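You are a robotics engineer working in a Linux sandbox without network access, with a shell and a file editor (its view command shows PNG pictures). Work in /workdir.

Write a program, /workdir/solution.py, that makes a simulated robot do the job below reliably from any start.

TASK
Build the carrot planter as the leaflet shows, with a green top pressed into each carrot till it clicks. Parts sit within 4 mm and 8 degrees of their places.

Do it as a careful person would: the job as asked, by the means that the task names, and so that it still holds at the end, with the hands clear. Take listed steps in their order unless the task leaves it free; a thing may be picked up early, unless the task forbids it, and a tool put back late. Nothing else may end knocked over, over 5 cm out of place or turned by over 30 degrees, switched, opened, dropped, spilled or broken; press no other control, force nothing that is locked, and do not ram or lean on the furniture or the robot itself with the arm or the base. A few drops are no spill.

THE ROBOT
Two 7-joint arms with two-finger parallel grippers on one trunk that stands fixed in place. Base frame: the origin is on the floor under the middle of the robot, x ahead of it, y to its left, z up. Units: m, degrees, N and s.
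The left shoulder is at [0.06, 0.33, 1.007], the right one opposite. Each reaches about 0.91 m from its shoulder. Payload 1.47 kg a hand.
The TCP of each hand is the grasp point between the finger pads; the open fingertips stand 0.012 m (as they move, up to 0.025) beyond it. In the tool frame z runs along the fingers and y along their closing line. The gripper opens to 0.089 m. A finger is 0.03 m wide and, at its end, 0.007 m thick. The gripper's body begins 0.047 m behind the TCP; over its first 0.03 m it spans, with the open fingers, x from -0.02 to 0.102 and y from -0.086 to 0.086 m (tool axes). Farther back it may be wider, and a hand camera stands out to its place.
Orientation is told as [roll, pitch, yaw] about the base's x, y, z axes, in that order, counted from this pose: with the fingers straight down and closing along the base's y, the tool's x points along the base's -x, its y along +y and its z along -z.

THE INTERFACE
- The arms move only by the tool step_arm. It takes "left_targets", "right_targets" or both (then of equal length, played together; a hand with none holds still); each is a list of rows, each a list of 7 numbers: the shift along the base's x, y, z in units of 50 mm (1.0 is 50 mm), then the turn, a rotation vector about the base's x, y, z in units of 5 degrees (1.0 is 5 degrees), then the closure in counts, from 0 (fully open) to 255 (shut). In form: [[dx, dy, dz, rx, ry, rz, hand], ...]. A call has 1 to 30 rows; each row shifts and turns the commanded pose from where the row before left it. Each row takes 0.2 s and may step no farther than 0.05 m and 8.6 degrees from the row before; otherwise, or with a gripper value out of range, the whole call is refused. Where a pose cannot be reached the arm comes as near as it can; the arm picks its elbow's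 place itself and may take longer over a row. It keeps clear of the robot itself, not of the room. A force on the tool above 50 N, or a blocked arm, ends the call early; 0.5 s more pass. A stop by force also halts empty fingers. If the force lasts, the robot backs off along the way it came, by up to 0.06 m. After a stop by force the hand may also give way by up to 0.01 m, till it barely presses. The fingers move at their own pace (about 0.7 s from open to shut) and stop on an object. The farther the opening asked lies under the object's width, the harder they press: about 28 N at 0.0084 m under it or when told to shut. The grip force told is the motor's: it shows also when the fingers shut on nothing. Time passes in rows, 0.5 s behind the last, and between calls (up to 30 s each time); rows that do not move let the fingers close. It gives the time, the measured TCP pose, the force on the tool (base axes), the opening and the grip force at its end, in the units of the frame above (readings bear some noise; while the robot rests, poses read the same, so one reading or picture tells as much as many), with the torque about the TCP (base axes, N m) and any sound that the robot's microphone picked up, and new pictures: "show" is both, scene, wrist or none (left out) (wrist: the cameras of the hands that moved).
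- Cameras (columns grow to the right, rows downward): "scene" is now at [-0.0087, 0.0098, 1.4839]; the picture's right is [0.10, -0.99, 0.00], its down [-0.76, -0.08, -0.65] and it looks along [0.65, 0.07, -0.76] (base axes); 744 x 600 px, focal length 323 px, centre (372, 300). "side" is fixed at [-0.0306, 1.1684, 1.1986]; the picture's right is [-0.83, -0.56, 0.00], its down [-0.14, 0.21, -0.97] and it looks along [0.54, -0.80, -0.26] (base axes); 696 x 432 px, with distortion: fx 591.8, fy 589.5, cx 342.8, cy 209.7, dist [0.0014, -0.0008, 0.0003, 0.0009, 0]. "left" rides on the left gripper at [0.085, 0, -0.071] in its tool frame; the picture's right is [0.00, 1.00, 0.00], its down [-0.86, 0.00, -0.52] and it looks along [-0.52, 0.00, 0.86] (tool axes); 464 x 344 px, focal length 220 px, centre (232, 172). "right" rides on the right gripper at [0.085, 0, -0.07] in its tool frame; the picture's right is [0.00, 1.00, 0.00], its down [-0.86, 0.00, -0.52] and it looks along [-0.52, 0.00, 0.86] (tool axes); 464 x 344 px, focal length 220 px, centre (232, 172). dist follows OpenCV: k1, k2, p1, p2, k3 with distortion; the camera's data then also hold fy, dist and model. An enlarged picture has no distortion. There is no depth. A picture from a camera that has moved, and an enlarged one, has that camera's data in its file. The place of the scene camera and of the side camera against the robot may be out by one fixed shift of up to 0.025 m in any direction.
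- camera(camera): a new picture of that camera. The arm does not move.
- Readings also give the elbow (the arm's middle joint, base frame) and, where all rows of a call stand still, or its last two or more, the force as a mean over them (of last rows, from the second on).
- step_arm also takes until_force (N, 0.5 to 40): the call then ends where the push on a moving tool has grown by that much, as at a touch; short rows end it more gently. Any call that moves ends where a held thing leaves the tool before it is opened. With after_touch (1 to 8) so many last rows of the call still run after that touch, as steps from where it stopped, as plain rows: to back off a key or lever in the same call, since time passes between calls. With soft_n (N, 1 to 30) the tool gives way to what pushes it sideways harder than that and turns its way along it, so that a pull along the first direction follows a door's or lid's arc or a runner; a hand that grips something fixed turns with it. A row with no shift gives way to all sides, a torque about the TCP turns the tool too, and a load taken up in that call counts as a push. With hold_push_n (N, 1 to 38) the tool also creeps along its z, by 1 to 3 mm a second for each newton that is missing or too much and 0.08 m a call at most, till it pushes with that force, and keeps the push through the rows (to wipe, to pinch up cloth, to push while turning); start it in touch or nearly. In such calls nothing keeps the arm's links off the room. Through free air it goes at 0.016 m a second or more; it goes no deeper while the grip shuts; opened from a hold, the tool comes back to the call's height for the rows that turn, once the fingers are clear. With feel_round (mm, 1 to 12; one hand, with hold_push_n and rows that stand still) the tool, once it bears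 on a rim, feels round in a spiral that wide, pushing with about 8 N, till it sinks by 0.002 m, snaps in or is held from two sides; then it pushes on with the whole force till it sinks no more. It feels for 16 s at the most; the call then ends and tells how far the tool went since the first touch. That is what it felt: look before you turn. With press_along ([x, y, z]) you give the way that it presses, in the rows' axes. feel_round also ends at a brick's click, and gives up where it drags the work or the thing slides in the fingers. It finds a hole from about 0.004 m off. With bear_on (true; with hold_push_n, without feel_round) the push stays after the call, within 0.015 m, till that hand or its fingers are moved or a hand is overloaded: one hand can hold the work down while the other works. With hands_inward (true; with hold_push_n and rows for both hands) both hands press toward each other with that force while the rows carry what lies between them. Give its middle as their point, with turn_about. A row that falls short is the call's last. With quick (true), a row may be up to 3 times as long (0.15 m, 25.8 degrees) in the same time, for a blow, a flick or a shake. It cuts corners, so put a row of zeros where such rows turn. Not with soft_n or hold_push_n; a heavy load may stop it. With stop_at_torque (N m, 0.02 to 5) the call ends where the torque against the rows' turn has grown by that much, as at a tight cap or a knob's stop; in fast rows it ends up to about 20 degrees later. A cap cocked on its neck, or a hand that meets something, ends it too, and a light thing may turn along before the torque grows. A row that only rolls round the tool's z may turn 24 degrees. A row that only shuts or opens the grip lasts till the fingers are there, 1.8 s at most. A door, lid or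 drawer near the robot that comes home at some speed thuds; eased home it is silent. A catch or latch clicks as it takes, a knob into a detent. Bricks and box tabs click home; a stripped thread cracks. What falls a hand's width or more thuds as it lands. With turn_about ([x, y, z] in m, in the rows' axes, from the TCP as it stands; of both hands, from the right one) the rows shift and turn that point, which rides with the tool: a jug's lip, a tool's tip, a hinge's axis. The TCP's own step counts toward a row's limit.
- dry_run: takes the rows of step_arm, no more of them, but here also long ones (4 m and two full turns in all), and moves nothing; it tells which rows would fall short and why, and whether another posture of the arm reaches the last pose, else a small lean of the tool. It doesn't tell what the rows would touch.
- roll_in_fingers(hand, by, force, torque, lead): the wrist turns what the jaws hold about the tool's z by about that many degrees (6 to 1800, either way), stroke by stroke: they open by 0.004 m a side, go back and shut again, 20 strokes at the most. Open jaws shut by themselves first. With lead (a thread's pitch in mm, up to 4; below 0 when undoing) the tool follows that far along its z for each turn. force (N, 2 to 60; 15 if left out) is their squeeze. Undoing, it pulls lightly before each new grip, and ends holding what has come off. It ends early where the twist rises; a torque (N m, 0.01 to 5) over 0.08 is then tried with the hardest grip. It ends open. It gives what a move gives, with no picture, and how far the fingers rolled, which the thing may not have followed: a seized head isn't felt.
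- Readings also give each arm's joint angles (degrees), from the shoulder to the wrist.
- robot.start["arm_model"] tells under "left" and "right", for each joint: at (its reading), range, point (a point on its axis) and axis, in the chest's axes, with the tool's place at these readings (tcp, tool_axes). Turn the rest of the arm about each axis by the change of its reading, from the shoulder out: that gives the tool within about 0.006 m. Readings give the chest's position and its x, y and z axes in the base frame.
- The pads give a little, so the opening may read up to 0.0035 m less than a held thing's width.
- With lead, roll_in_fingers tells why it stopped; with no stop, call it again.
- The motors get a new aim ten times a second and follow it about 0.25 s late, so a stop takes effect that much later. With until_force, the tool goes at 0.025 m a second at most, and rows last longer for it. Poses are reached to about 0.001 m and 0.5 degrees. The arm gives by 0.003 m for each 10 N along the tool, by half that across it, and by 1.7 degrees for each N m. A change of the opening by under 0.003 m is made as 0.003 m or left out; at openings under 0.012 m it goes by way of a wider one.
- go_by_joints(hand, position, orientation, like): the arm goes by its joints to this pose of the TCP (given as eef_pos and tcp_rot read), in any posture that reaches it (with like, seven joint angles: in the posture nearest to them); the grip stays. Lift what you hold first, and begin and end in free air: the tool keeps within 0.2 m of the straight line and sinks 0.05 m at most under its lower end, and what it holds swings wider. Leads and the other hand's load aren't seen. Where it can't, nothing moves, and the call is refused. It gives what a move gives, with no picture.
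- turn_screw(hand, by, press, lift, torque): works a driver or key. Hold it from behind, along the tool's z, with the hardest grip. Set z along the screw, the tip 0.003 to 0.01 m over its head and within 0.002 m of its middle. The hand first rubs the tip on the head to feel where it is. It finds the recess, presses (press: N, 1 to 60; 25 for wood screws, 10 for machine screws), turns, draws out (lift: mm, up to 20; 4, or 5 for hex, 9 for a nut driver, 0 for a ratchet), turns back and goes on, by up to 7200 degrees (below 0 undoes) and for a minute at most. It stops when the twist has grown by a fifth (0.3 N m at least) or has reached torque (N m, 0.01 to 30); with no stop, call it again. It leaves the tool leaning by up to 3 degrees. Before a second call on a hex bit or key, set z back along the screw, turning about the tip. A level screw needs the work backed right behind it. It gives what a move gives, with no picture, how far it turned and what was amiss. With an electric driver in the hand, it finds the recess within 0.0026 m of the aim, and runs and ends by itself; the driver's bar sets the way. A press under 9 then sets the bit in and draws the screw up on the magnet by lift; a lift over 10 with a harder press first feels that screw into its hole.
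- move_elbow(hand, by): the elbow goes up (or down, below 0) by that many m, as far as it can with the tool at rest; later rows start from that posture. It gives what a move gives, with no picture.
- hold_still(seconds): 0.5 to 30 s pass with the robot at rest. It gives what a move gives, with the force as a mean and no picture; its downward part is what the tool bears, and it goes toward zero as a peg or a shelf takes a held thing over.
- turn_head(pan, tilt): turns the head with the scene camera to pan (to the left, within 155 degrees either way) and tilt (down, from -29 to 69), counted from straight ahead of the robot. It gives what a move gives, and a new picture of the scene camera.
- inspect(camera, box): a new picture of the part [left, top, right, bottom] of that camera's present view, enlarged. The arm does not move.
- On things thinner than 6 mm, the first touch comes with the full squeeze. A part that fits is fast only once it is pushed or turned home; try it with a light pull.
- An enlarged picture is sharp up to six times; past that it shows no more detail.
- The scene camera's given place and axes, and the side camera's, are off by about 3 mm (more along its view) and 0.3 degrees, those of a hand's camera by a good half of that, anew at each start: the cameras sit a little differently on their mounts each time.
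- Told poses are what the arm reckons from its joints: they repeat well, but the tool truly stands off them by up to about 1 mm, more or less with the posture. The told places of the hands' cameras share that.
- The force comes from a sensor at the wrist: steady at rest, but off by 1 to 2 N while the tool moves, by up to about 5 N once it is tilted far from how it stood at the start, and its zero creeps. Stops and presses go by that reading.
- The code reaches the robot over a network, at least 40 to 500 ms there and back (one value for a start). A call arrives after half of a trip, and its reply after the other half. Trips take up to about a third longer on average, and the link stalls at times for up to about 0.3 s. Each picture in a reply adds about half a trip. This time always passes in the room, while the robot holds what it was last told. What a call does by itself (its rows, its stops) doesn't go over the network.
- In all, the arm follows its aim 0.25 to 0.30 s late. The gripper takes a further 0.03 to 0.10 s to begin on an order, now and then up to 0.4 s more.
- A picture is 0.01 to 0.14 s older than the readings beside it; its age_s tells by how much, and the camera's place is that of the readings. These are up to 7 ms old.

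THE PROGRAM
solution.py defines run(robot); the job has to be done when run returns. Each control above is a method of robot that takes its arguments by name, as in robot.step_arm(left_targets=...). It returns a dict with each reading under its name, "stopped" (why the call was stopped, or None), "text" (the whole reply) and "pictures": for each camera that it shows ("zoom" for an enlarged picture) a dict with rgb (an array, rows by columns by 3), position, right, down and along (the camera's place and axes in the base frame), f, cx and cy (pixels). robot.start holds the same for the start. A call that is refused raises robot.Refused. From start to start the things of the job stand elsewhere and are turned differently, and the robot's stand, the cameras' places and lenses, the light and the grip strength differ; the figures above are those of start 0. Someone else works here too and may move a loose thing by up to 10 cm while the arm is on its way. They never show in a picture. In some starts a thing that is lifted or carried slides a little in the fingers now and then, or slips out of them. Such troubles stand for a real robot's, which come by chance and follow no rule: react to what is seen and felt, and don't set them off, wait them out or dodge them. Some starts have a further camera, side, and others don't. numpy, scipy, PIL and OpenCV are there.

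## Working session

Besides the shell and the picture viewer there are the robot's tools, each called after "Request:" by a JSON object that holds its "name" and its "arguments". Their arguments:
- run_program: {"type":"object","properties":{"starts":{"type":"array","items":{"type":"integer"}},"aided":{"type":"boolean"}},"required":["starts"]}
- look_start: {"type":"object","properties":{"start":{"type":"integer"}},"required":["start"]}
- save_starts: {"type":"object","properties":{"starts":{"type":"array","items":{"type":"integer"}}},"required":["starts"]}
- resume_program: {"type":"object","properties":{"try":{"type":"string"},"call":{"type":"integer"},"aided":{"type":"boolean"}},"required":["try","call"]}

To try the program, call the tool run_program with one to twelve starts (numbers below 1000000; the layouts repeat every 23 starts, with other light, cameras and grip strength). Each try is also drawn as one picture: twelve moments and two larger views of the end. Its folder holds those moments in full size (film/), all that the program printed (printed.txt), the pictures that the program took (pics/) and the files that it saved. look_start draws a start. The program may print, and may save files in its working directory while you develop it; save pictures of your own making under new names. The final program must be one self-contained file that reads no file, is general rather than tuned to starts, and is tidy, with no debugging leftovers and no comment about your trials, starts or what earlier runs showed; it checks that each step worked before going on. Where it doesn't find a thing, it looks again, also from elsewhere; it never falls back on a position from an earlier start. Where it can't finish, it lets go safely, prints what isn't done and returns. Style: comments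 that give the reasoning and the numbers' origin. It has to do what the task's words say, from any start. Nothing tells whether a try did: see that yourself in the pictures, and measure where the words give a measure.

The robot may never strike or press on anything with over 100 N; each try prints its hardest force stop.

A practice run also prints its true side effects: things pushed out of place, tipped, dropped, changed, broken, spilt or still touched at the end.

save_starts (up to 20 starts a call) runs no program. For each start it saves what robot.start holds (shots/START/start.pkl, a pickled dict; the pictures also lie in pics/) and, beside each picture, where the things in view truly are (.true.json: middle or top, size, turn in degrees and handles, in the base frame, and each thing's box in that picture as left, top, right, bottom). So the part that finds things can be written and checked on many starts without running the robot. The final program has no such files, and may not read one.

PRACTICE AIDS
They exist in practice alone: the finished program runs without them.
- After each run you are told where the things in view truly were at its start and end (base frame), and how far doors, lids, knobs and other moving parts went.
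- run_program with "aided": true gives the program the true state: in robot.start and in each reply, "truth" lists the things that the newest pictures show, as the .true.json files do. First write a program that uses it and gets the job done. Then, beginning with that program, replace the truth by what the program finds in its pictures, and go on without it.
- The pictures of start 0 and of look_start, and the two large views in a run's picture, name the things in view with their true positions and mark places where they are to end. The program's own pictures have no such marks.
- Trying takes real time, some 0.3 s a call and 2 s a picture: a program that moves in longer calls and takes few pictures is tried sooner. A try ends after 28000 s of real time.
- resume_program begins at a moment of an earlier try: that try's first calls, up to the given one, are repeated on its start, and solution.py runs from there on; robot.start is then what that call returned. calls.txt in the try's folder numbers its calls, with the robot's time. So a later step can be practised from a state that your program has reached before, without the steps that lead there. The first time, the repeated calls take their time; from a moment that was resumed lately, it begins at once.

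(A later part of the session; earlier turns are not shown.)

View /tmp/m.png

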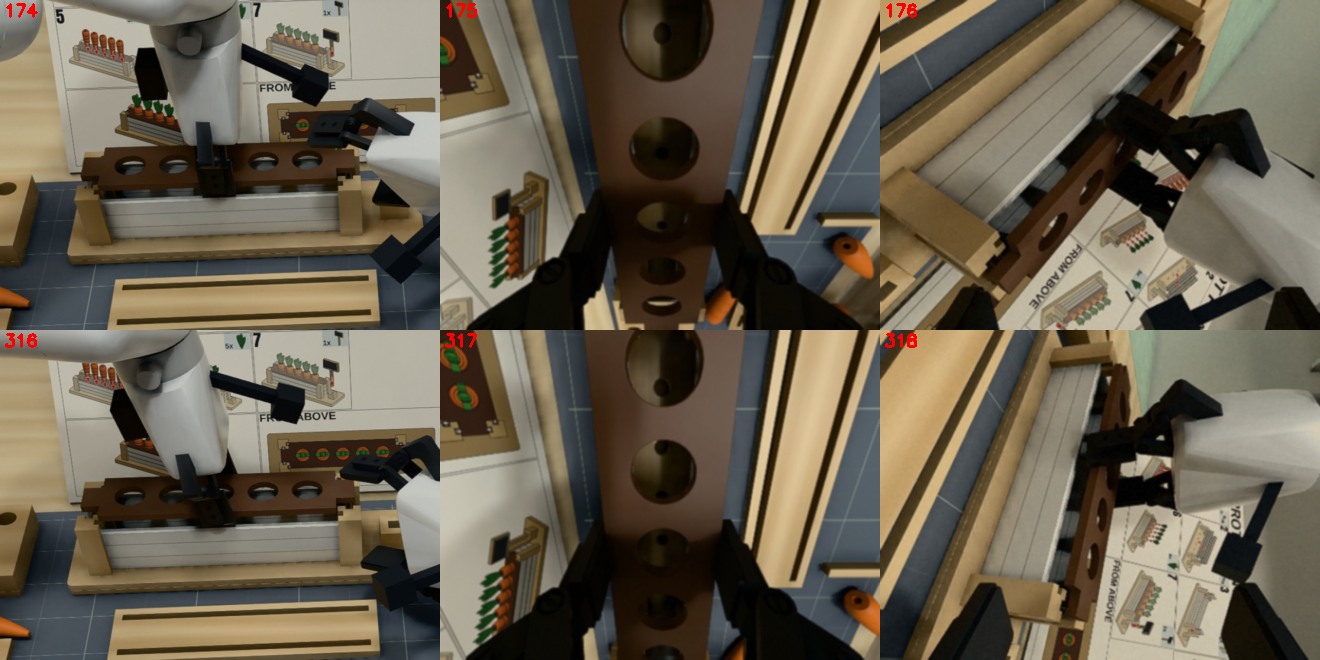

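```bash
cd /workdir && ls && wc -l src/* && cat src/55_find.py
```

```text
build.sh
dev
final.sh
pics
runs
shots
show.sh
solution.py
src
start0
   148 src/10_geometry.py
   141 src/20_arm.py
   233 src/30_models.py
   402 src/40_vision.py
   337 src/50_rig.py
   100 src/55_find.py
   390 src/60_plan.py
   342 src/70_job.py
  2093 total
# ----------------------------------------------------------------------------------------------------------
# Finding the kit and the parts
# ----------------------------------------------------------------------------------------------------------

# Spots on the table for each hand to look at, and from where: every corner is seen from two sides.
VANTAGES = {"left": [((-60, 110, 30), (-0.4, 0.1, 1)), ((90, 320, 20), (-0.1, -0.3, 1)),
                     ((40, 400, 20), (-0.1, 0.6, 1)), ((-130, 340, 20), (-0.3, 0.3, 1))],
            "right": [((-20, -70, 30), (-0.2, -0.2, 1)), ((50, -270, 30), (-0.1, 0.55, 1)),
                      ((50, -320, 30), (-0.1, -0.45, 1)), ((-120, -320, 20), (-0.3, 0, 1))]}


def find_kit(rig):
    """Fixes the kit's frame from the scene camera, turning the head until it shows the mat; then the leaflet."""
    for pan, tilt in ((0, 50), (-20, 50), (20, 50), (0, 35), (-10, 60), (10, 42)):
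        rig.calibration = Calibration()
        picture = rig.lenses["scene"] = rig.call("turn_head", pan=pan, tilt=tilt)["pictures"]["scene"]
        rig.calibration.base = inv(find_mat(rig.view("scene", picture))) @ rig.calibration.base
        if rig.calibration.register("scene", rig.view("scene", picture), rig.scenery(), True, spread(7, 0.6)) > 0.65:
            break
    else:
        raise Setback("the kit isn't seen")
    for hand in HANDS:
        rig.photograph(hand, learn=True)
    # While the arms get out of the view, the leaflet is taken to stand all along the mat's far edge.
    rig.room = np.concatenate([ROOM] + [placed(pose((88, y, TABLE_Z)), LEAFLET.solids) for y in (-150, 150)])
    for hand in HANDS:
        rig.rest(hand)
    rig.room = ROOM
    leaflet = find_leaflet(rig.photograph("scene", rectangle(170, 0, 80, 370, 100)))
    rig.room = np.concatenate([ROOM, placed(leaflet, LEAFLET.solids)])


def survey(rig, scatter):
    """Views of the whole table from many sides, which also teach the calibration. `scatter` varies them."""
    views = []
    for hand in HANDS:
        rig.rest(OTHER[hand])
        rig.jaws(hand, FULL_OPENING)
        for spot, side in VANTAGES[hand]:
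            spot, side = (spot, side) + scatter * RANDOM.normal(size=(2, 3)) * [(40, 70, 0), (0.25, 0.3, 0)]
            if rig.aim_camera(hand, spot[None], 270, lambda outward: angle(outward, side) / 5):
                views.append(rig.photograph(hand, learn=True))
    rig.rest(HANDS[-1])
    return views + [rig.photograph("scene", rectangle(-40, y, 240, 130, 0), True) for y in (380, 0, -380)]


def look_at(rig, cameras, points):
    """Enlarged views of the points from those of the cameras that have some of them in sight."""
    return [rig.photograph(camera, points) for camera in cameras
            if rig.outlook(camera).shows(points, KIT.solids).mean() > 0.15]


def filled_place(part):
    """The place in which a part sits within the task's 4 mm and 8 degrees, or None.

    A carrot's turn about its length doesn't matter. Nor does a top's until it is pressed its last 2 mm home.
    """
    for place in [] if part.T is None else PLACES[part.kind]:
        tilt = min(difference(part.T, place @ turn)[1] for turn in part.kind.same)
        if part.kind is CARROT or part.kind is TOP and not part.clicked:
            tilt = angle(part.T[:3, 2], EZ)
        if tilt < 8 and np.linalg.norm(part.middle - apply(place, part.kind.middle)) < 4 + 2 * (part.kind is TOP):
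            return place
    return None


def take_stock(rig, scatter):
    """Finds all parts that aren't known to be built in. Those with a last known pose are looked for there first.

    A part that is seen nowhere else, and that no close look has missed, is still where it was, but hidden.
    """
    views = survey(rig, scatter)
    for part in sorted((part for part in rig.parts if part.place is None), key=lambda part: part.T is None):
        hints = [pose(slot) for slot in SLOTS.get(part.kind, ())] if part.T is None else [part.T]
        found = search(part.kind, views, rig.others(part), hints)
        stocked(part, found)
        if found is not None or part.doubtful:
            part.T = found
        part.place, part.doubtful = filled_place(part), False


def recognise(rig, part, views, prior, expected):
    """Checks in close views that a part is about where it is expected, and refines its pose."""
    T, _, share = fit(part.kind, expected, views, rig.scenery(part), prior)
    total, most = Evidence(part.kind, views, rig.others(part)).weigh(T)
    note(f"seen {len(views)}v {total:.0f}/{most:.0f}", part, T, share)
    if share < 0.5 or total < -0.3 * most:
        return False
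    part.T = T
    return True


def confirm(rig, part, views, expected, slack=2.0):
    """Counts a part as built in only if the views show it in a place."""
    part.place = filled_place(part) if recognise(rig, part, views, spread(slack, slack), expected) else None
    if part.place is None:
        part.clicked = False
        raise Setback(f"the {part.kind.name} isn't seen in its place")
```

```bash
cd /workdir && cat src/60_plan.py
```

```text
# ----------------------------------------------------------------------------------------------------------
# Choosing a grasp that suits both where a part lies and where it is to go
# ----------------------------------------------------------------------------------------------------------

# The hand comes in along its fingers from this far, lifts a part by this much, and halts this far over a mouth.
APPROACH, LIFT, HOVER = 55.0, 50.0, 28.0


class Pinch:
    """All the ways of closing the jaws across one spot of a part, as tool poses in the part's frame.

    The hand may swing round the closing line, and the spot may lie on the pads at several depths behind the
    fingertips and offsets from their middle. `cost` tells how unwelcome the pinch is, `play` how much wider
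    the jaws stand on each side as they come. A `rough` pinch only serves to bring the part into the open; in a
    `flat` one the part can't rock between the pads.
    """

    def __init__(self, spot, closing, width, depths, offsets=(0,), cost=0.0, play=5.0, rough=False, flat=False):
        self.spot, self.width, self.play, self.rough, self.flat = np.array(spot, float), width, play, rough, flat
        swing, depth, offset = np.array(list(itertools.product(range(36), depths, offsets)), float).T
        R = rot(closing, 10 * swing) @ axes(closing, EY if abs(closing[0]) > 0.5 else EX)[:, [1, 2, 0]]
        on_pad = np.column_stack([offset, 0 * offset, fingertip(width) - depth])
        self.grasps = pose(self.spot - np.einsum("nij,nj->ni", R, on_pad), R).reshape(36, -1, 4, 4)
        self.costs = (cost + 8 / depth + (offset / 8) ** 2).reshape(36, -1)


class Handling:
    """How a kind of part is handled.

    `turns` leave it as good as before, `entry` is how deep it goes into its place, `slide` how much of that
    it may slide on its own where the fingers can't follow, and `release` how far each finger then opens.
    """

    def __init__(self, pinches, turns, entry, slide, release):
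        self.pinches, self.turns = pinches, np.array(turns)
        self.entry, self.slides, self.release = entry, np.linspace(0, slide, int(slide / 3) + 2), release


def top_pinches():
    """A top goes in held across its leaves or by their faces.

    Where it is hemmed in, it is first brought out: by a slanting pinch on the leaves, by its length, across
    its collar, or by the collar's rim, which is all that stands above a lying top's faces. The pads' friction
    of 0.5 holds up to 26 degrees off the line between their touching points. The slants stay well within
    that, or the top would be squeezed out like a pip.
    """
    depths, offsets = (2, 3.5, 5), (-11, -6, 0, 6, 11)
    rough = functools.partial(Pinch, play=3, rough=True)
    return ([Pinch((0, 0, 45), EY, 32, depths + (9,), offsets, play=3), Pinch((0, 0, 38), EX, 8, (12,), flat=True)]
            + [rough((0, slant / 20, 40), rot(EX, slant) @ EY, 33, depths, (-4, 0, 4), cost=2) for slant in (-18, 18)]
            + [rough((0, 0, 30), rot(EX, slant) @ EZ, 60, depths, (-6, 0, 6), cost=4) for slant in (-10, 0, 10)]
            + [rough((0, 0, 11.5), EY, 14, depths, (-11, 11), cost=4)]
            + [rough((x, 0, 11.5), EZ, 3, (3,), offsets, cost=6, play=4.5) for x in (-6.2, 6.2)])


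# With the corner of its pads, a slanting hand still gets at the edges of a board that lies flat.
TO_CORNER = (-12.5, -7, 0, 7, 12.5)
HANDLING = {
    SIDE_PANEL: Handling([Pinch((0, y, 40), EX, 6, (13,), cost=abs(y) / 20, play=7, flat=True) for y in (0, 40)]
                         + [Pinch((0, y, 27), EZ, 54, (2, 6), TO_CORNER, 8 + y / 20) for y in (0, 40)],
                         SIDE_PANEL.same, POST_Z - BASE_Z, 52, 4),
    END_PANEL: Handling([Pinch((0, 0, 49), EX, 6, (5,), play=6, flat=True),
                         Pinch((0, 0, 46), EY, 38.8, (2, 6), TO_CORNER, cost=6, play=4),
                         Pinch((0, 0, 27), EZ, 54, (2, 6), TO_CORNER, cost=6, play=4, rough=True),
                         Pinch((0, 10, 27), EX, 6, (8,), cost=2, flat=True, rough=True)],
                        END_PANEL.same, POST_Z - BASE_Z, 40, 4),
    SOIL: Handling([Pinch((0, y, 4), EX, 58, (3, 8), cost=y / 15, flat=True) for y in (0, 42)], SOIL.same, 12, 6, 4),
    CARROT: Handling([Pinch((0, 0, 86), EY, 29, (5, 10), (-8, 0, 8), play=4)]
                     + [Pinch((0, 0, z), EY, width, (3, 6), (-10, 0, 10), 3 + abs(z - 55) / 20, 3.5, True)
                        for z, width in ((15, 17.5), (32, 22.5), (50, 26), (88, 29))],
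                     pose(R=rot(EZ, np.arange(0, 360, 15))), 70, 12, 2.5),
    TOP: Handling(top_pinches(), TOP.same, 10, 2, 2),
    SIGN: Handling([Pinch((0, 0, 112), EX, 10, (13,), flat=True), Pinch((0, 0, 106), EY, 72, (2, 10), cost=2)]
                   + [Pinch((0, 0, 62), closing, 10, (3, 10), cost=1, flat=True) for closing in (EX, EY)],
                   SIGN.same, SOCKET_Z - BASE_Z, 4, 4)}


def tightness(tools, width, play, obstacles):
    """The cost of putting the hand at each of the poses with its jaws a little open; infinite if it won't fit.

    The first two obstacles are the table and the mat, which the fingertips may all but touch.
    """
    costs = np.full(tools.shape[:-2], np.inf)
    fits = tools[..., 2, 2] < 0.2
    total = angle(tools[fits][:, :3, 2], -EZ) / 20
    for solids, others, least, ample in ((finger_solids(width + 2 * play), obstacles[2:], 0.5, 4),
                                         (palm_solids(width + 2 * play), obstacles, 2, 14),
                                         (finger_solids(width + 2 * play), obstacles[:2], -0.7, -0.6),
                                         (finger_solids(width), obstacles[:2], -0.7, 0.5)):
        if not fits.any():
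            return costs
        gap = gaps(placed(tools[fits], solids), others, ample)
        fits[fits], total = gap > least, (total + 4 * ramp(gap, ample, least) ** 2)[gap > least]
    costs[fits] = total
    return costs


@dataclasses.dataclass
class Move:
    """A way to bring a part to a goal: into a place of the planter or, if `place` is None, onto a free spot.

    The tool goes to `part.T @ turn @ grasp` and later to `slide` above `goal @ grasp`. `chains` are the
    arm's postures at these two ends, as way_cost gives them.
    """
    part: Part
    hand: str
    pinch: Pinch
    turn: np.ndarray
    grasp: np.ndarray
    goal: np.ndarray
    slide: float
    place: np.ndarray
    chains: list
    cost: float
    origin: np.ndarray = None


def backed(T, distance):
    return T @ pose(-distance * EZ)


def levelled(part):
    """The pose to grasp a part by. A lying carrot or top may be rolled about its length; the jaws needn't be."""
    x, y, z = part.T[2, :3]
    if abs(z) < 0.7 and (part.kind is CARROT or part.kind is TOP and abs(y) < 0.17):
        return part.kind.at(part.middle, axes(part.T[:3, 2], np.copysign(1, x) * EZ))
    return part.T


def way_cost(rig, hand, tool, rise, opening, obstacles, near):
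    """Postures for the tool's pose, drawn back and raised; and their cost, if the hand is free between them."""
    passed = np.array([T for share in (0.15, 0.35, 0.65, 1)
                       for T in (backed(tool, share * APPROACH), raised(tool, share * rise))])
    # The pose drawn back is reached by go_by_joints, which ends up to 2 mm off.
    room = gaps(placed(passed, hand_solids(opening)), obstacles, 4)
    if room.min() < 0.3 or room[-2] < 3:
        return None, np.inf
    return rig.posture(hand, [backed(tool, APPROACH), tool, raised(tool, rise)], obstacles, near)


def plan(rig, part, goals, place, ignored):
    """The cheapest Move that brings the part to one of the goal poses, or None.

    All grasps are first priced by the room around the hand. The arm's postures take longer to work out, so
    they are priced only for the cheapest grasp of the moment, until one stays the cheapest. The more often
    a part has been tried, the more chance has a say, so that a grasp that failed isn't repeated for ever.
    """
    handling, obstacles, aside = HANDLING[part.kind], rig.scenery(part, *ignored), place is None
    ends = [levelled(part) @ handling.turns, (np.array(goals)[:, None] @ handling.turns).reshape(-1, 4, 4)]
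    slides = (0, 2, 5, 9) if aside else handling.slides
    rises = LIFT, (LIFT if aside else handling.entry + HOVER)
    rows, room, slid, tools = [], [[], []], [], []
    for pinch in handling.pinches:
        if pinch.rough and not aside:
            continue
        palm, fingers = (gaps(placed(pinch.grasps, solids(pinch.width)), part.kind.solids)
                         for solids in (palm_solids, finger_solids))
        costs = np.where((palm > 3) & (fingers > -1.5), pinch.costs, np.inf)
        picks = ends[0][:, None, None] @ pinch.grasps
        chance = min(part.tries, 3) * (RANDOM.uniform(1, 3) + RANDOM.uniform(0, 2, (36, 1)))
        costs = costs + chance + tightness(picks, pinch.width, pinch.play, obstacles)
        swings, variants = np.nonzero(costs.min(0) < np.inf)
        puts = ends[1][:, None] @ pinch.grasps[swings, variants]
        put_costs, heights = np.full(puts.shape[:2], np.inf), np.zeros(puts.shape[:2])
        for slide in slides:
            worth = put_costs > 0.3 * slide
            again = np.full(worth.shape, np.inf)
            again[worth] = tightness(raised(puts[worth], slide), pinch.width, handling.release, obstacles) + 0.3 * slide
            heights[again < put_costs], put_costs = slide, np.minimum(again, put_costs)
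        rows += [(pinch, pinch.grasps[s, v], len(tools) + s) for s, v in zip(swings, variants)]
        tools += list(pinch.grasps[:, 0])
        room[0].append(costs[:, swings, variants])
        room[1].append(put_costs)
        slid.append(heights)
    if not rows:
        return None
    room, slid, group = [np.hstack(costs) for costs in room], np.hstack(slid), [row[2] for row in rows]
    # Grasps that differ only by the spot on the pads share their postures.
    lengths = [np.array([stretch(hand, inv(rig.calibration.base) @ end[:, None] @ np.array(tools)) for hand in HANDS])
               for end in ends]
    guessed = [np.where(length > 642, np.inf, 2.5 + 4 * ramp(length, 570, 640)) for length in lengths]
    priced, chains = [np.full(length.shape, np.nan) for length in lengths], {}
    for step in range(250):
        costs = [room[e] + np.where(np.isnan(priced[e]), guessed[e] + 0.04 * step, priced[e])[:, :, group]
                 for e in (0, 1)]
        totals = costs[0].min(1) + costs[1].min(1)
        h, row = np.unravel_index(totals.argmin(), totals.shape)
        if totals[h, row] == np.inf:
            break
        (pinch, grasp, g), hand, chosen = rows[row], HANDS[h], [cost[h, :, row].argmin() for cost in costs]
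        for e, i in enumerate(chosen):
            if np.isnan(priced[e][h, i, g]):
                slide, near = (slid[i, row], chains[0, h, chosen[0], g][2]) if e else (0, rig.joints(hand))
                chains[e, h, i, g], priced[e][h, i, g] = way_cost(
                    rig, hand, raised(ends[e][i] @ grasp, slide), rises[e] - slide,
                    pinch.width + 2 * (handling.release if e else pinch.play), obstacles, near)
                break
        else:
            return Move(part, hand, pinch, handling.turns[chosen[0]], grasp, ends[1][chosen[1]], slid[chosen[1], row],
                        place, [chains[e, h, i, g] for e, i in enumerate(chosen)], totals[h, row])
    return None


def open_spots(rig, part, near):
    """A few free spots near a point to lay a part on, in easy reach and with its upper end toward a shoulder.

    The mat is preferred, for parts stand out better there than on the table's wood.
    """
    spots = np.pad(grid(np.arange(-225, 40, 15.0), np.arange(-540, 541, 20.0)).reshape(-1, 2), ((0, 0), (0, 1)))
    shoulders = apply(rig.calibration.base, [SHOULDER[hand] for hand in HANDS])
    toward = (shoulders[np.linalg.norm(spots[:, None] - shoulders, axis=2).argmin(1)] - spots)[:, :2]
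    lying = part.kind.rests[np.argmin([np.ptp((part.kind.corners @ R.T)[:, 2]) for R in part.kind.rests])]
    chosen = []
    for swerve in (0, -50, 50, -90, 90):
        R = rot(EZ, np.degrees(np.arctan2(toward[:, 1], toward[:, 0])) + swerve) @ lying
        poses = pose(spots - R @ part.kind.middle, R)
        points = part.kind.corners @ R.swapaxes(1, 2) + poses[:, None, :3, 3]
        levels = ground(points + 20 * unit(points - spots[:, None]))
        poses[:, 2, 3] += levels[:, 0] - points[..., 2].min(1)
        room = gaps(placed(poses, part.kind.solids), rig.scenery(part)[2:], 45)
        costs = (np.abs(np.linalg.norm(toward, axis=1) - 500) / 50 + np.linalg.norm(spots - near, axis=1) / 150
                 + 6 * ramp(room, 45, 10) - levels[:, 0] / 2 + RANDOM.uniform(0, 0.3, len(spots)))
        costs[(np.ptp(levels, axis=1) > 0) | (room < 10) | (points[..., 0].min(1) < -250)] = np.inf
        chosen += [poses[costs.argmin()]] * bool(costs.min() < np.inf)
    return chosen


def cheapest(moves):
    return min(filter(None, moves), key=lambda move: move.cost, default=None)


def open_places(rig):
    """The places still to be filled, in the leaflet's order.

    Of one kind the farthest from the shoulders comes first, so that no part has to go between two others.
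    """
    shoulders = apply(rig.calibration.base, list(SHOULDER.values()))
    return [(kind, place) for kind, places in PLACES.items()
            for place in sorted(places, key=lambda place: -np.linalg.norm(shoulders - place[:3, 3], axis=1).min())
            if not rig.occupant(place)]


def plan_in(rig, part, *ignored):
    """The Move that brings a part to the next open place of its kind, or None."""
    place = next(place for kind, place in open_places(rig) if kind is part.kind)
    # A top may go in askew: the jaws that press it home turn it into line.
    return plan(rig, part, place @ pose(R=rot(EZ, np.arange(-45, 46, 15) if part.kind is TOP else [0])), place, ignored)


def plan_aside(rig, part, *ignored):
    """The Move that lays a part on a spot from which it can go in, or None."""
    for near in (part.middle, (-100, MIDDLE_Y, 0)):
        spots = open_spots(rig, part, near)
        move = plan(rig, part, spots, None, ignored) if spots else None
        if move and plan_in(rig, Part(part.kind, move.goal), part):
            return move
    return None


@dataclasses.dataclass
class Shove:
    """A push on a part with the shut fingertips, by `stroke` from the tool pose `start`."""
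    part: Part
    hand: str
    start: np.ndarray
    stroke: np.ndarray
    goal: np.ndarray
    chain: np.ndarray
    cost: float


def pushed(part, spots, strokes):
    """Where a part comes to lie if these spots of it are moved: it swings round as if trailing behind them."""
    centre, T = apply(part.T, part.kind.skin[0].mean(0)), part.T
    arms = (spots - centre) * (1, 1, 0)
    for _ in range(6):
        R = spin(2, np.cross(arms, strokes / 6)[:, 2] / (np.sum(arms ** 2, 1) + (0.5 * part.kind.radius) ** 2))
        T = pose(spots + strokes / 6, R) @ pose(-spots) @ T
        spots, arms = spots + strokes / 6, np.einsum("nij,nj->ni", R, arms)
    return T


def random_pushes(part, obstacles, count=8000):
    """Pushes for which hand and part have room: the tool's first poses, its strokes, the part's last poses, costs."""
    fingers, (points, normals) = finger_solids(0), surface(part.kind.pieces, count)
    spots, normals = apply(part.T, points), normals @ part.T[:3, :3].T
    chosen = RANDOM.choice(np.argsort(np.abs(normals[:, 2]))[:max(100, np.sum(np.abs(normals[:, 2]) < 0.35))], count)
    # Within 25 degrees of head-on, the fingers don't slide off.
    spots, ways = spots[chosen], unit((0.3 * RANDOM.uniform(-1, 1, (count, 3)) ** 3 - normals[chosen]) * (1, 1, 0))
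    strokes, leans = ways * RANDOM.uniform(15, 30 + part.kind.radius, (count, 1)), RANDOM.uniform(0, 360, count)
    R = rot(EZ, leans) @ rot(EY, 180 - 65 * RANDOM.random(count) ** 2) @ rot(EZ, RANDOM.uniform(0, 360, count))
    # The fingertips go nearly down to the ground or, over racks and blocks, only a little below the spot.
    floor = ground(spots, 10) + RANDOM.uniform(1.5, 4, count)
    floor[::2] = np.maximum(floor, spots[:, 2] - 4)[::2]
    starts = pose(spots, R) @ pose(-fingertip(0) * EZ)
    starts[:, 2, 3] += floor - spots[:, 2] + np.abs(R[:, 2, :2]) @ (15.5, 7)
    for _ in range(20):
        close = gaps(placed(starts, fingers), part.solids, 3) < 3
        starts[close, :3, 3] -= 2 * ways[close]
    costs = tightness(starts, 0, 0, np.concatenate([obstacles, part.solids])) + np.linalg.norm(strokes, axis=1) / 30
    costs[gaps(placed(pose(8 * ways - spots) @ starts, fingers), block((0, 0, 0), (0, 0, 0))[None], 1) > 0] = np.inf
    # What can't swing round is guided along by the things beside it.
    stuck = np.zeros((count, 2), bool)
    for share in (1, 0.6, 0.3):
        left = costs < np.inf
        spots, ways, strokes, starts, costs, stuck = (a[left] for a in (spots, ways, strokes, starts, costs, stuck))
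        if not len(costs):
            return None
        ends = np.stack([pushed(part, spots, share * strokes), pose(share * strokes) @ part.T], 1)
        stuck |= gaps(placed(ends, part.kind.solids), obstacles[2:], 1) < -2.5
        costs += tightness(pose(share * strokes + 4 * ways) @ starts, 0, 0, obstacles) / 3
        costs[stuck.all(1)] = np.inf
    ends = np.where(stuck[:, :1, None], pose(strokes) @ part.T, pushed(part, spots, strokes))
    return starts, strokes + 4 * ways, ends, costs + 3 * stuck[:, 0]


def openness(rig, kind, poses, obstacles):
    """How much room a part has on average at each pose. To lie nearer to a shoulder counts a little, too."""
    specks = placed(poses, np.array([block(point, (0, 0, 0)) for point in kind.points]))
    shoulders = apply(rig.calibration.base, list(SHOULDER.values()))
    return (gaps(specks[:, :, None], obstacles[2:], 50).mean(1)
            - 0.05 * cdist(specks[..., :3, 3].mean(1), shoulders).min(1).clip(min=700))


def plan_shove(rig, part):
    """Of many random pushes, the one after which a part is the easiest to take, or at least lies more openly."""
    obstacles, best = rig.scenery(part), None
    pushes = random_pushes(part, obstacles)
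    for hand in HANDS if pushes else ():
        def reach(tools):
            length = stretch(hand, inv(rig.calibration.base) @ tools)
            return np.where(length > 640, np.inf, 4 * ramp(length, 570, 640))

        starts, strokes, ends, costs = pushes
        costs = costs + np.maximum(reach(starts), reach(pose(strokes) @ starts))
        order = RANDOM.permutation(np.flatnonzero(costs < costs.min() + 9))[:150]
        if not len(order):
            continue
        gain = openness(rig, part.kind, ends[order], obstacles) - openness(rig, part.kind, part.T[None], obstacles)
        ease = 35 - 20 * np.tanh(gain / 13)
        for pinch in HANDLING[part.kind].pinches:
            tools = ends[order, None] @ inv(part.T) @ levelled(part) @ pinch.grasps[::2, pinch.costs[0].argmin()]
            prices = tightness(tools, pinch.width, pinch.play + 3, obstacles) + reach(tools) + pinch.costs.min()
            ease = np.minimum(ease, prices.min(1))
        # No part is to get near the table's front edge.
        front = (ends[order, 0, :3] @ part.kind.points.T).min(1) + ends[order, 0, 3]
        costs[order] += ease + 20 * ramp(front, -220, -270)
        for i in order[np.argsort(costs[order])][:10]:
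            end = pose(strokes[i]) @ starts[i]
            way = [backed(starts[i], APPROACH), starts[i], end, backed(end, APPROACH)]
            chain, cost = rig.posture(hand, way, obstacles, rig.joints(hand))
            if cost < np.inf and gaps(placed(np.array(way), hand_solids(0)), obstacles).min() > 0:
                best = cheapest([best, Shove(part, hand, starts[i], strokes[i], ends[i], chain, costs[i] + cost)])
    return best


def choose(rig, kind):
    """The next Move for a kind of part: straight to its place, else into the open, else a neighbour out of the way."""
    loose = [part for part in rig.parts if part.place is None and part.T is not None]
    wanted = [part for part in loose if part.kind is kind]

    def near(other, distance):
        return [part for part in wanted if other.kind is not kind and gaps(other.solids, part.solids, 200) < distance]

    return (cheapest(plan_in(rig, part) for part in wanted)
            or cheapest(plan_aside(rig, part) for part in wanted)
            or cheapest(plan_aside(rig, other) for other in loose
                        if any(plan_aside(rig, part, other) for part in near(other, 150)))
            or cheapest(plan_shove(rig, part) for part in (wanted * 5)[:5])
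            or cheapest(plan_aside(rig, other) for other in loose if near(other, 40)))


def adapt(rig, move):
    """Works out the end of a Move anew for the way in which the part really sits in the hand."""
    handling, obstacles = HANDLING[move.part.kind], rig.scenery(move.part)
    goals, slides = move.goal @ handling.turns, handling.slides
    tools = pose(slides[:, None] * EZ) @ goals[:, None] @ inv(rig.held[move.hand][1])
    costs = tightness(tools, move.pinch.width, handling.release, obstacles) + 0.3 * slides
    for i in sorted(range(len(goals)), key=lambda i: difference(goals[i], move.goal)[1]):
        j = costs[i].argmin()
        if costs[i, j] < np.inf:
            chain, cost = way_cost(rig, move.hand, tools[i, j], handling.entry + HOVER - slides[j],
                                   move.pinch.width + 2 * handling.release, obstacles, rig.joints(move.hand))
            if cost < np.inf:
                move.goal, move.slide, move.chains[1] = goals[i], slides[j], chain
                move.grasp = inv(rig.held[move.hand][1])
                return
    raise Setback(f"the {move.part.kind.name} sits too awry in the fingers")
```

```bash
cd /workdir && cat src/70_job.py
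```

```text
# ----------------------------------------------------------------------------------------------------------
# Taking a part and putting it in
# ----------------------------------------------------------------------------------------------------------

# The wrist's force reading errs by up to 2 N in motion, so this is the lightest touch that can be told.
TOUCH = 2.5
# Holes and grooves catch a part from about 1 mm off. Where the pictures miss twice, spots around are tried.
AROUND = np.vstack([np.zeros((2, 3)), circle(0, 0, 1.2, 0, 6)[[0, 3, 1, 4, 2, 5]], circle(0, 0, 2.2, 0, 12)[1::2]])


def settle(rig, hand, T):
    if not rig.glide(hand, T, 5, until_force=8):
        raise Setback(f"the {hand} hand met something")


def go_to(rig, hand, chain, opening):
    """Takes a hand, with its jaws set, to the first of some postures."""
    rig.make_room(hand, chain)
    rig.jaws(hand, opening)
    rig.travel(hand, chain[0])


def look_again(rig, hand, part):
    """A last close look before a part is touched, since someone may have moved it."""
    points = apply(part.T, part.kind.points)
    expected = raised(part.T, max(0, np.max(ground(points, -3) - points[:, 2])))
    if not recognise(rig, part, look_at(rig, (hand, "scene"), points), spread((2, 2, 0.5), (1, 1, 4)), expected):
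        part.doubtful = True
        raise Setback(f"the {part.kind.name} is not where it was")


def look_after(rig, hand, part, expected):
    """Finds how a part has come to lie that the hand has just left."""
    views = look_at(rig, (hand, "scene"), apply(expected, part.kind.points))
    found = search(part.kind, views, rig.others(part), [expected])
    part.T = expected if found is None else found
    if found is None:
        raise Setback(f"the {part.kind.name} isn't seen where it was left")
    note("laid", part, part.T, 1); say("   off", np.round(difference(part.T, expected), 1))


def shove(rig, move):
    """Nudges a part out of a corner with the shut fingertips. A part this light slides with well under 5 N."""
    part, hand, planned, tip = move.part, move.hand, move.part.T, apply(move.start, fingertip(0) * EZ)
    go_to(rig, hand, move.chain, 0)
    look_again(rig, hand, part)
    start = pose((apply(part.T @ inv(planned), tip) - tip) * (1, 1, 0)) @ move.start
    settle(rig, hand, backed(start, 35))
    rig.glide(hand, start, 1.6, until_force=TOUCH)
    say("short by", (inv(start) @ rig.tool(hand))[:3, 3].round(1), rig.force(hand).round(1))
    if difference(rig.tool(hand), start)[0] < 3:
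        rig.glide(hand, pose(move.stroke) @ start, 2.5, until_force=5)
    settle(rig, hand, backed(pose(-5 * unit(move.stroke)) @ rig.aim(hand), APPROACH))
    look_after(rig, hand, part, move.goal)


def take(rig, move):
    """Grasps and lifts the part. Returns False, with nothing touched, if a closer look calls for another grasp."""
    part, hand, pinch = move.part, move.hand, move.pinch
    go_to(rig, hand, np.vstack(move.chains), pinch.width + 2 * pinch.play)
    look_again(rig, hand, part)
    lying = levelled(part) @ move.turn
    # The grasp may shift a little on the pads if the hand has more room so, or has met something.
    shifts = np.array(list(itertools.product((0, -1.5, 1.5), (0, -0.7, 0.7, -1.4, 1.4), (0, -1))))
    tools = lying @ move.grasp @ pose(shifts)
    costs = tightness(tools, pinch.width, pinch.play, rig.scenery(part)) + np.abs(shifts) @ (0.6, 0.9, 1.2)
    if costs.min() == np.inf:
        return False
    settle(rig, hand, backed(tools[costs.argmin()], 30))
    for _ in range(3):
        tool = tools[costs.argmin()]
        settle(rig, hand, backed(tool, 22))
        unloaded = rig.force(hand)
        rig.glide(hand, tool, 1.6, until_force=TOUCH)
        say("short by", (inv(tool) @ rig.tool(hand))[:3, 3].round(1), rig.force(hand).round(1), shifts[costs.argmin()])
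        if difference(rig.tool(hand), tool)[0] < 3:
            break
        away = (tools - tool)[:, :2, 3]
        costs += 4 * ramp(np.linalg.norm(away, axis=1), 2, 0.5) - away @ (rig.force(hand) - unloaded)[:2]
    else:
        raise Setback(f"the fingers met something on their way to the {part.kind.name}")
    rig.jaws(hand, 0)
    say("gripped", rig.opening(hand), pinch.width, rig.force(hand).round(1))
    # The pads give by up to 3.5 mm.
    if not max(EMPTY, pinch.width - 4.5) < rig.opening(hand) < pinch.width + 3:
        rig.jaws(hand, pinch.width + 2 * pinch.play)
        raise Setback(f"the jaws haven't closed well on the {part.kind.name}")
    rig.held[hand], rig.snapped, move.origin = (part, inv(rig.tool(hand)) @ lying), False, lying
    if not rig.glide(hand, raised(tool, LIFT), 5, until_force=20):
        raise Setback(f"the {part.kind.name} is stuck")
    say("lifted", rig.opening(hand))
    if gaps(part.solids, KIT.solids) < 3:
        rig.lower(hand, -30, 5, until_force=20)
    return True


def measure(rig, move, slack):
    """Finds how the part sits in the hand, if it has shifted by about `slack`; else by searching more widely.

    It may slide along the pads and turn about their closing line. Flat faces can't rock between them.
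    """
    part, hand = move.part, move.hand
    views = look_at(rig, CAMERAS, apply(part.T, part.kind.points))
    R, pivot, results = np.kron(np.eye(2), rig.tool(hand)[:3, :3]), apply(part.T, move.pinch.spot), []
    for size in (slack, 3 * slack, 7):
        rock = 0.15 if move.pinch.flat else size
        prior = R @ spread((size, 0.5, size), (rock, 2.5 * size, rock)) @ R.T
        results.append(fit(part.kind, part.T, views, rig.scenery(part), prior, pivot))
        if results[-1][2] > 0.65:
            break
    T, _, share = max(results, key=lambda result: result[2])
    note(f"in hand {len(views)}v {len(results)}", part, T, share)
    if share < 0.4:
        raise Setback(f"the {part.kind.name} can't be made out in the hand")
    part.T, rig.held[hand] = T, (part, inv(rig.tool(hand)) @ T)
    if part.kind is TOP:
        # A carrot stands loosely, so its hole is measured in the same views.
        carrot = rig.occupant(PLACES[CARROT][[place is move.place for place in PLACES[TOP]].index(True)])
        T, _, share = fit(CARROT, carrot.place, views, rig.scenery(carrot), spread((1, 1, 0.5), 0.6))
        say("   crown", apply(T, 100 * EZ).round(1), share)
        if share > 0.5:
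            move.goal = pose(apply(T, 100 * EZ) - 10 * EZ, move.goal[:3, :3])


def enter(rig, move, offset):
    """Lowers the part into its place by feel. Returns False if it meets something on the way."""
    part, hand, entry = move.part, move.hand, HANDLING[move.part.kind].entry
    goal, seat = pose(offset) @ move.goal, rig.held[hand][1]
    heights = part.kind.corners @ goal[2, :3]
    foot = part.kind.corners[heights < heights.min() + 0.5]

    def height():
        return (part.T - goal)[2] @ np.append(foot.mean(0), 1)

    rig.trim(hand, raised(goal, entry + 2) @ inv(seat), apply(seat, foot))
    unloaded = rig.force(hand)[2]
    free = rig.lower(hand, height() - entry + 4.5, 0.6, until_force=TOUCH)
    say("ENTER", free, offset[:2].round(1), height() - entry, rig.force(hand)[2] - unloaded)
    if not free or rig.force(hand)[2] > unloaded + 1.2:
        return False
    # If the hand goes all the way down, it aims a little deeper, in order to feel the bottom.
    for force in (4, 8):
        if height() < move.slide + 6 or rig.glide(hand, raised(goal, move.slide + 4) @ inv(seat), 3, until_force=force):
            rig.glide(hand, raised(goal, move.slide or -3) @ inv(seat), 0.8, until_force=force)
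        say("down", height(), move.slide, rig.force(hand).round(1))
        if height() < move.slide + 3.5:
            return True
    return False


def let_go(rig, hand, release):
    """Opens each finger by `release` and draws the hand back."""
    rig.held.clear()
    rig.jaws(hand, rig.opening(hand) + 1 + 2 * release)
    settle(rig, hand, backed(rig.aim(hand), APPROACH))


def put(rig, move):
    """Carries the part to its place and lowers it in, while the free hand watches from the side."""
    part, hand, handling = move.part, move.hand, HANDLING[move.part.kind]
    rig.travel(hand, move.chains[1][2])
    # The hand's own camera tells least about what lies square to the closing line.
    closing, mouth = rig.tool(hand)[:3, 1], move.place[:3, 3] + handling.entry * EZ
    rig.aim_camera(OTHER[hand], mouth + np.outer((3, HOVER), EZ), 260,
                   lambda outward: 6 * (1 - np.abs(outward @ closing)), (part,))
    measure(rig, move, 2.5)
    snapshot(rig)
    for offset in AROUND:
        for _ in range(3):
            if np.max(difference(inv(rig.held[hand][1]), move.grasp)) > 2.5:
                adapt(rig, move)
                say("adapted", move.slide)
            above = raised(pose(offset) @ move.goal, handling.entry + 3)
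            if difference(above, part.T)[1] > 20:
                rig.lower(hand, -10, 5)
                rig.travel(hand, move.chains[1][2])
            rig.glide(hand, above @ inv(rig.held[hand][1]), 4, until_force=4)
            measure(rig, move, 0.8)
            if np.max(difference(above, part.T)) < 2.5:
                break
        if enter(rig, move, offset):
            break
        rig.lower(hand, part.middle[2] - apply(above, part.kind.middle)[2], 5)
    else:
        raise Setback(f"the {part.kind.name} doesn't go in")
    let_go(rig, hand, handling.release)
    part.T = move.goal
    confirm(rig, part, look_at(rig, CAMERAS, apply(part.T, part.kind.points)), move.goal)


def set_down(rig, hand, tool, release):
    """Lowers the hand toward a pose until the part touches, and lets go."""
    if rig.glide(hand, raised(tool, 12), 5, until_force=4):
        rig.glide(hand, tool, 1.6, until_force=TOUCH)
    let_go(rig, hand, release)


def lay(rig, move):
    """Puts the part down on a free spot and looks how it has come to lie."""
    part, hand = move.part, move.hand
    rig.travel(hand, move.chains[1][2])
    set_down(rig, hand, raised(move.goal @ move.grasp, move.slide), 4)
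    look_after(rig, hand, part, move.goal)


def press(rig, top):
    """Takes a top by its faces, which turns it into line, and pushes on its collar with the fingertips."""
    # The jaws must close across the planter, so the hand can only lean along it.
    R = rot(EX, np.arange(-40, 41, 10))[:, None] @ np.array([axes(-EZ, side * EY) for side in (-1, 1)])
    tools, obstacles = backed(top.place @ pose(15.5 * EZ, R.reshape(-1, 3, 3)), fingertip(8)), rig.scenery(top)
    costs, options = tightness(tools, 8, 17, obstacles) + tightness(tools, 8, 0, obstacles), []
    for hand, i in itertools.product(HANDS, np.flatnonzero(costs < np.inf)):
        chain, cost = way_cost(rig, hand, tools[i], 10, 42, obstacles, rig.joints(hand))
        options.append((costs[i] + cost + top.tries * RANDOM.random(), hand, tools[i], chain))
    cost, hand, tool, chain = min(options, key=lambda option: option[0], default=(np.inf,) * 4)
    if cost == np.inf:
        raise Setback("no hand can press the top")
    say("press", hand, cost, angle(tool[:3, 2], -EZ))
    go_to(rig, hand, chain, 42)
    settle(rig, hand, tool)
    rig.jaws(hand, 0)
    if not 4 < rig.opening(hand) < 11:
        top.T = top.place = None
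        raise Setback(f"the jaws shut to {rig.opening(hand):.0f} mm on the top")
    # The arm is springy, so the push grows by a few newtons a step, to beyond the 35 N that a push fit may need.
    # It also bends sideways under the load, which is evened out by giving way to the sideways force.
    unloaded, push = rig.force(hand), np.zeros(3)
    for _ in range(25):
        if rig.snapped or push[2] > 39:
            top.clicked = True
            break
        rig.glide(hand, pose([*(0.3 * push[:2]), -2.5]) @ rig.aim(hand), 1.3)
        push = rig.force(hand) - unloaded
        say("push", rig.opening(hand), (rig.tool(hand) - tool)[:3, 3].round(1), push.round(1))
    rig.glide(hand, pose(np.append(tool[:2, 3], rig.tool(hand)[2, 3]), tool[:3, :3]), 3)
    let_go(rig, hand, 4)
    confirm(rig, top, look_at(rig, CAMERAS, apply(top.place, TOP.points)), top.place)
    if not top.clicked:
        raise Setback("the top hasn't clicked home")


# ----------------------------------------------------------------------------------------------------------
# The job
# ----------------------------------------------------------------------------------------------------------

def withdraw(rig, hand):
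    """Brings a hand out into free air: upward if it holds a part, else opened and the way that has most room."""
    if hand in rig.held:
        for _ in range(5):
            if gaps(rig.held[hand][0].solids, rig.scenery(rig.held[hand][0])) < 12:
                rig.lower(hand, -20, 5, until_force=20)
        return
    if rig.closure[hand] == 255:
        rig.jaws(hand, rig.opening(hand) + 7)
    tool, solids = rig.tool(hand), hand_solids(rig.opening(hand))
    if gaps(placed(tool, solids), rig.scenery()) < 15:
        ways = np.array([np.linspace(tool, end, 6) for end in (backed(tool, APPROACH), raised(tool, APPROACH))])
        rig.glide(hand, ways[gaps(placed(ways, solids), rig.scenery(), 1).sum(1).argmax(), -1], 5, until_force=15)


def free_hands(rig, move):
    """After a setback: a part that is still held goes back to where it was taken from."""
    for hand in HANDS:
        withdraw(rig, hand)
    if rig.held:
        rig.travel(move.hand, move.chains[0][2])
        set_down(rig, move.hand, move.origin @ inv(rig.held[move.hand][1]), move.pinch.play)


def loose_tops(rig):
    return [part for part in rig.parts if part.kind is TOP and part.place is not None and not part.clicked]


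def check_planter(rig):
    """Takes the hands away and looks whether the tops and the sign still stand in their places."""
    for hand in HANDS:
        rig.rest(hand)
    views = [rig.photograph("scene", rectangle(0, -30, 40, 150, 110))]
    for part in rig.parts:
        if part.kind in (TOP, SIGN):
            # One view tells little about depth, so the fit may hardly move the part: it is there or it isn't.
            confirm(rig, part, views, part.T, 0.3)


def build(rig):
    """Does one step after the other. After any setback it frees the hands and looks at everything afresh."""
    move, setbacks, unsure = None, 0, True
    unsure = UNSURE or not RESUME  # dev
    # The 16 parts take about 25 moves, counting those that are laid aside first.
    for _ in range(90):
        try:
            if unsure:
                free_hands(rig, move)
                if setbacks > 16:
                    return
                take_stock(rig, min(setbacks / 3, 1))
                unsure = False
            snapshot(rig)
            for top in loose_tops(rig):
                top.tries += 1
                press(rig, top)
                snapshot(rig)
            if not open_places(rig):
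                check_planter(rig)
                return
            kind = open_places(rig)[0][0]
            move = choose(rig, kind)
            if not move:
                raise Setback(f"no {kind.name} is seen that can be taken")
            announce(rig, move)
            move.part.tries += 1
            if isinstance(move, Shove):
                shove(rig, move)
            elif take(rig, move):
                (lay if move.place is None else put)(rig, move)
                move.part.tries -= 1
        except Setback as setback:
            print(f"Setback: {setback}")
            unsure, setbacks = True, setbacks + 1


def clear_away(rig):
    """Sets down what is still held, on whatever is under it, and folds the arms up."""
    for hand in list(rig.held):
        rig.lower(hand, rig.tool(hand)[2, 3] - TABLE_Z, 3, until_force=TOUCH)
        let_go(rig, hand, 4)
    for hand in HANDS:
        rig.rest(hand)


def run(robot):
    rig = Rig(robot, [Part(kind, pose(SLOTS[kind][i]) if kind in SLOTS else None)
                      for kind, places in PLACES.items() for i in range(len(places))])
    try:
        find_kit(rig)
        build(rig)
        clear_away(rig)
    except Setback as setback:
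        print(f"Stopped: {setback}")
    undone = [f"{kind.name} not put in" for kind, _ in open_places(rig)]
    undone += ["top not pressed home"] * len(loose_tops(rig))
    print("Not done: " + ", ".join(undone) if undone else "The planter is built.")
```

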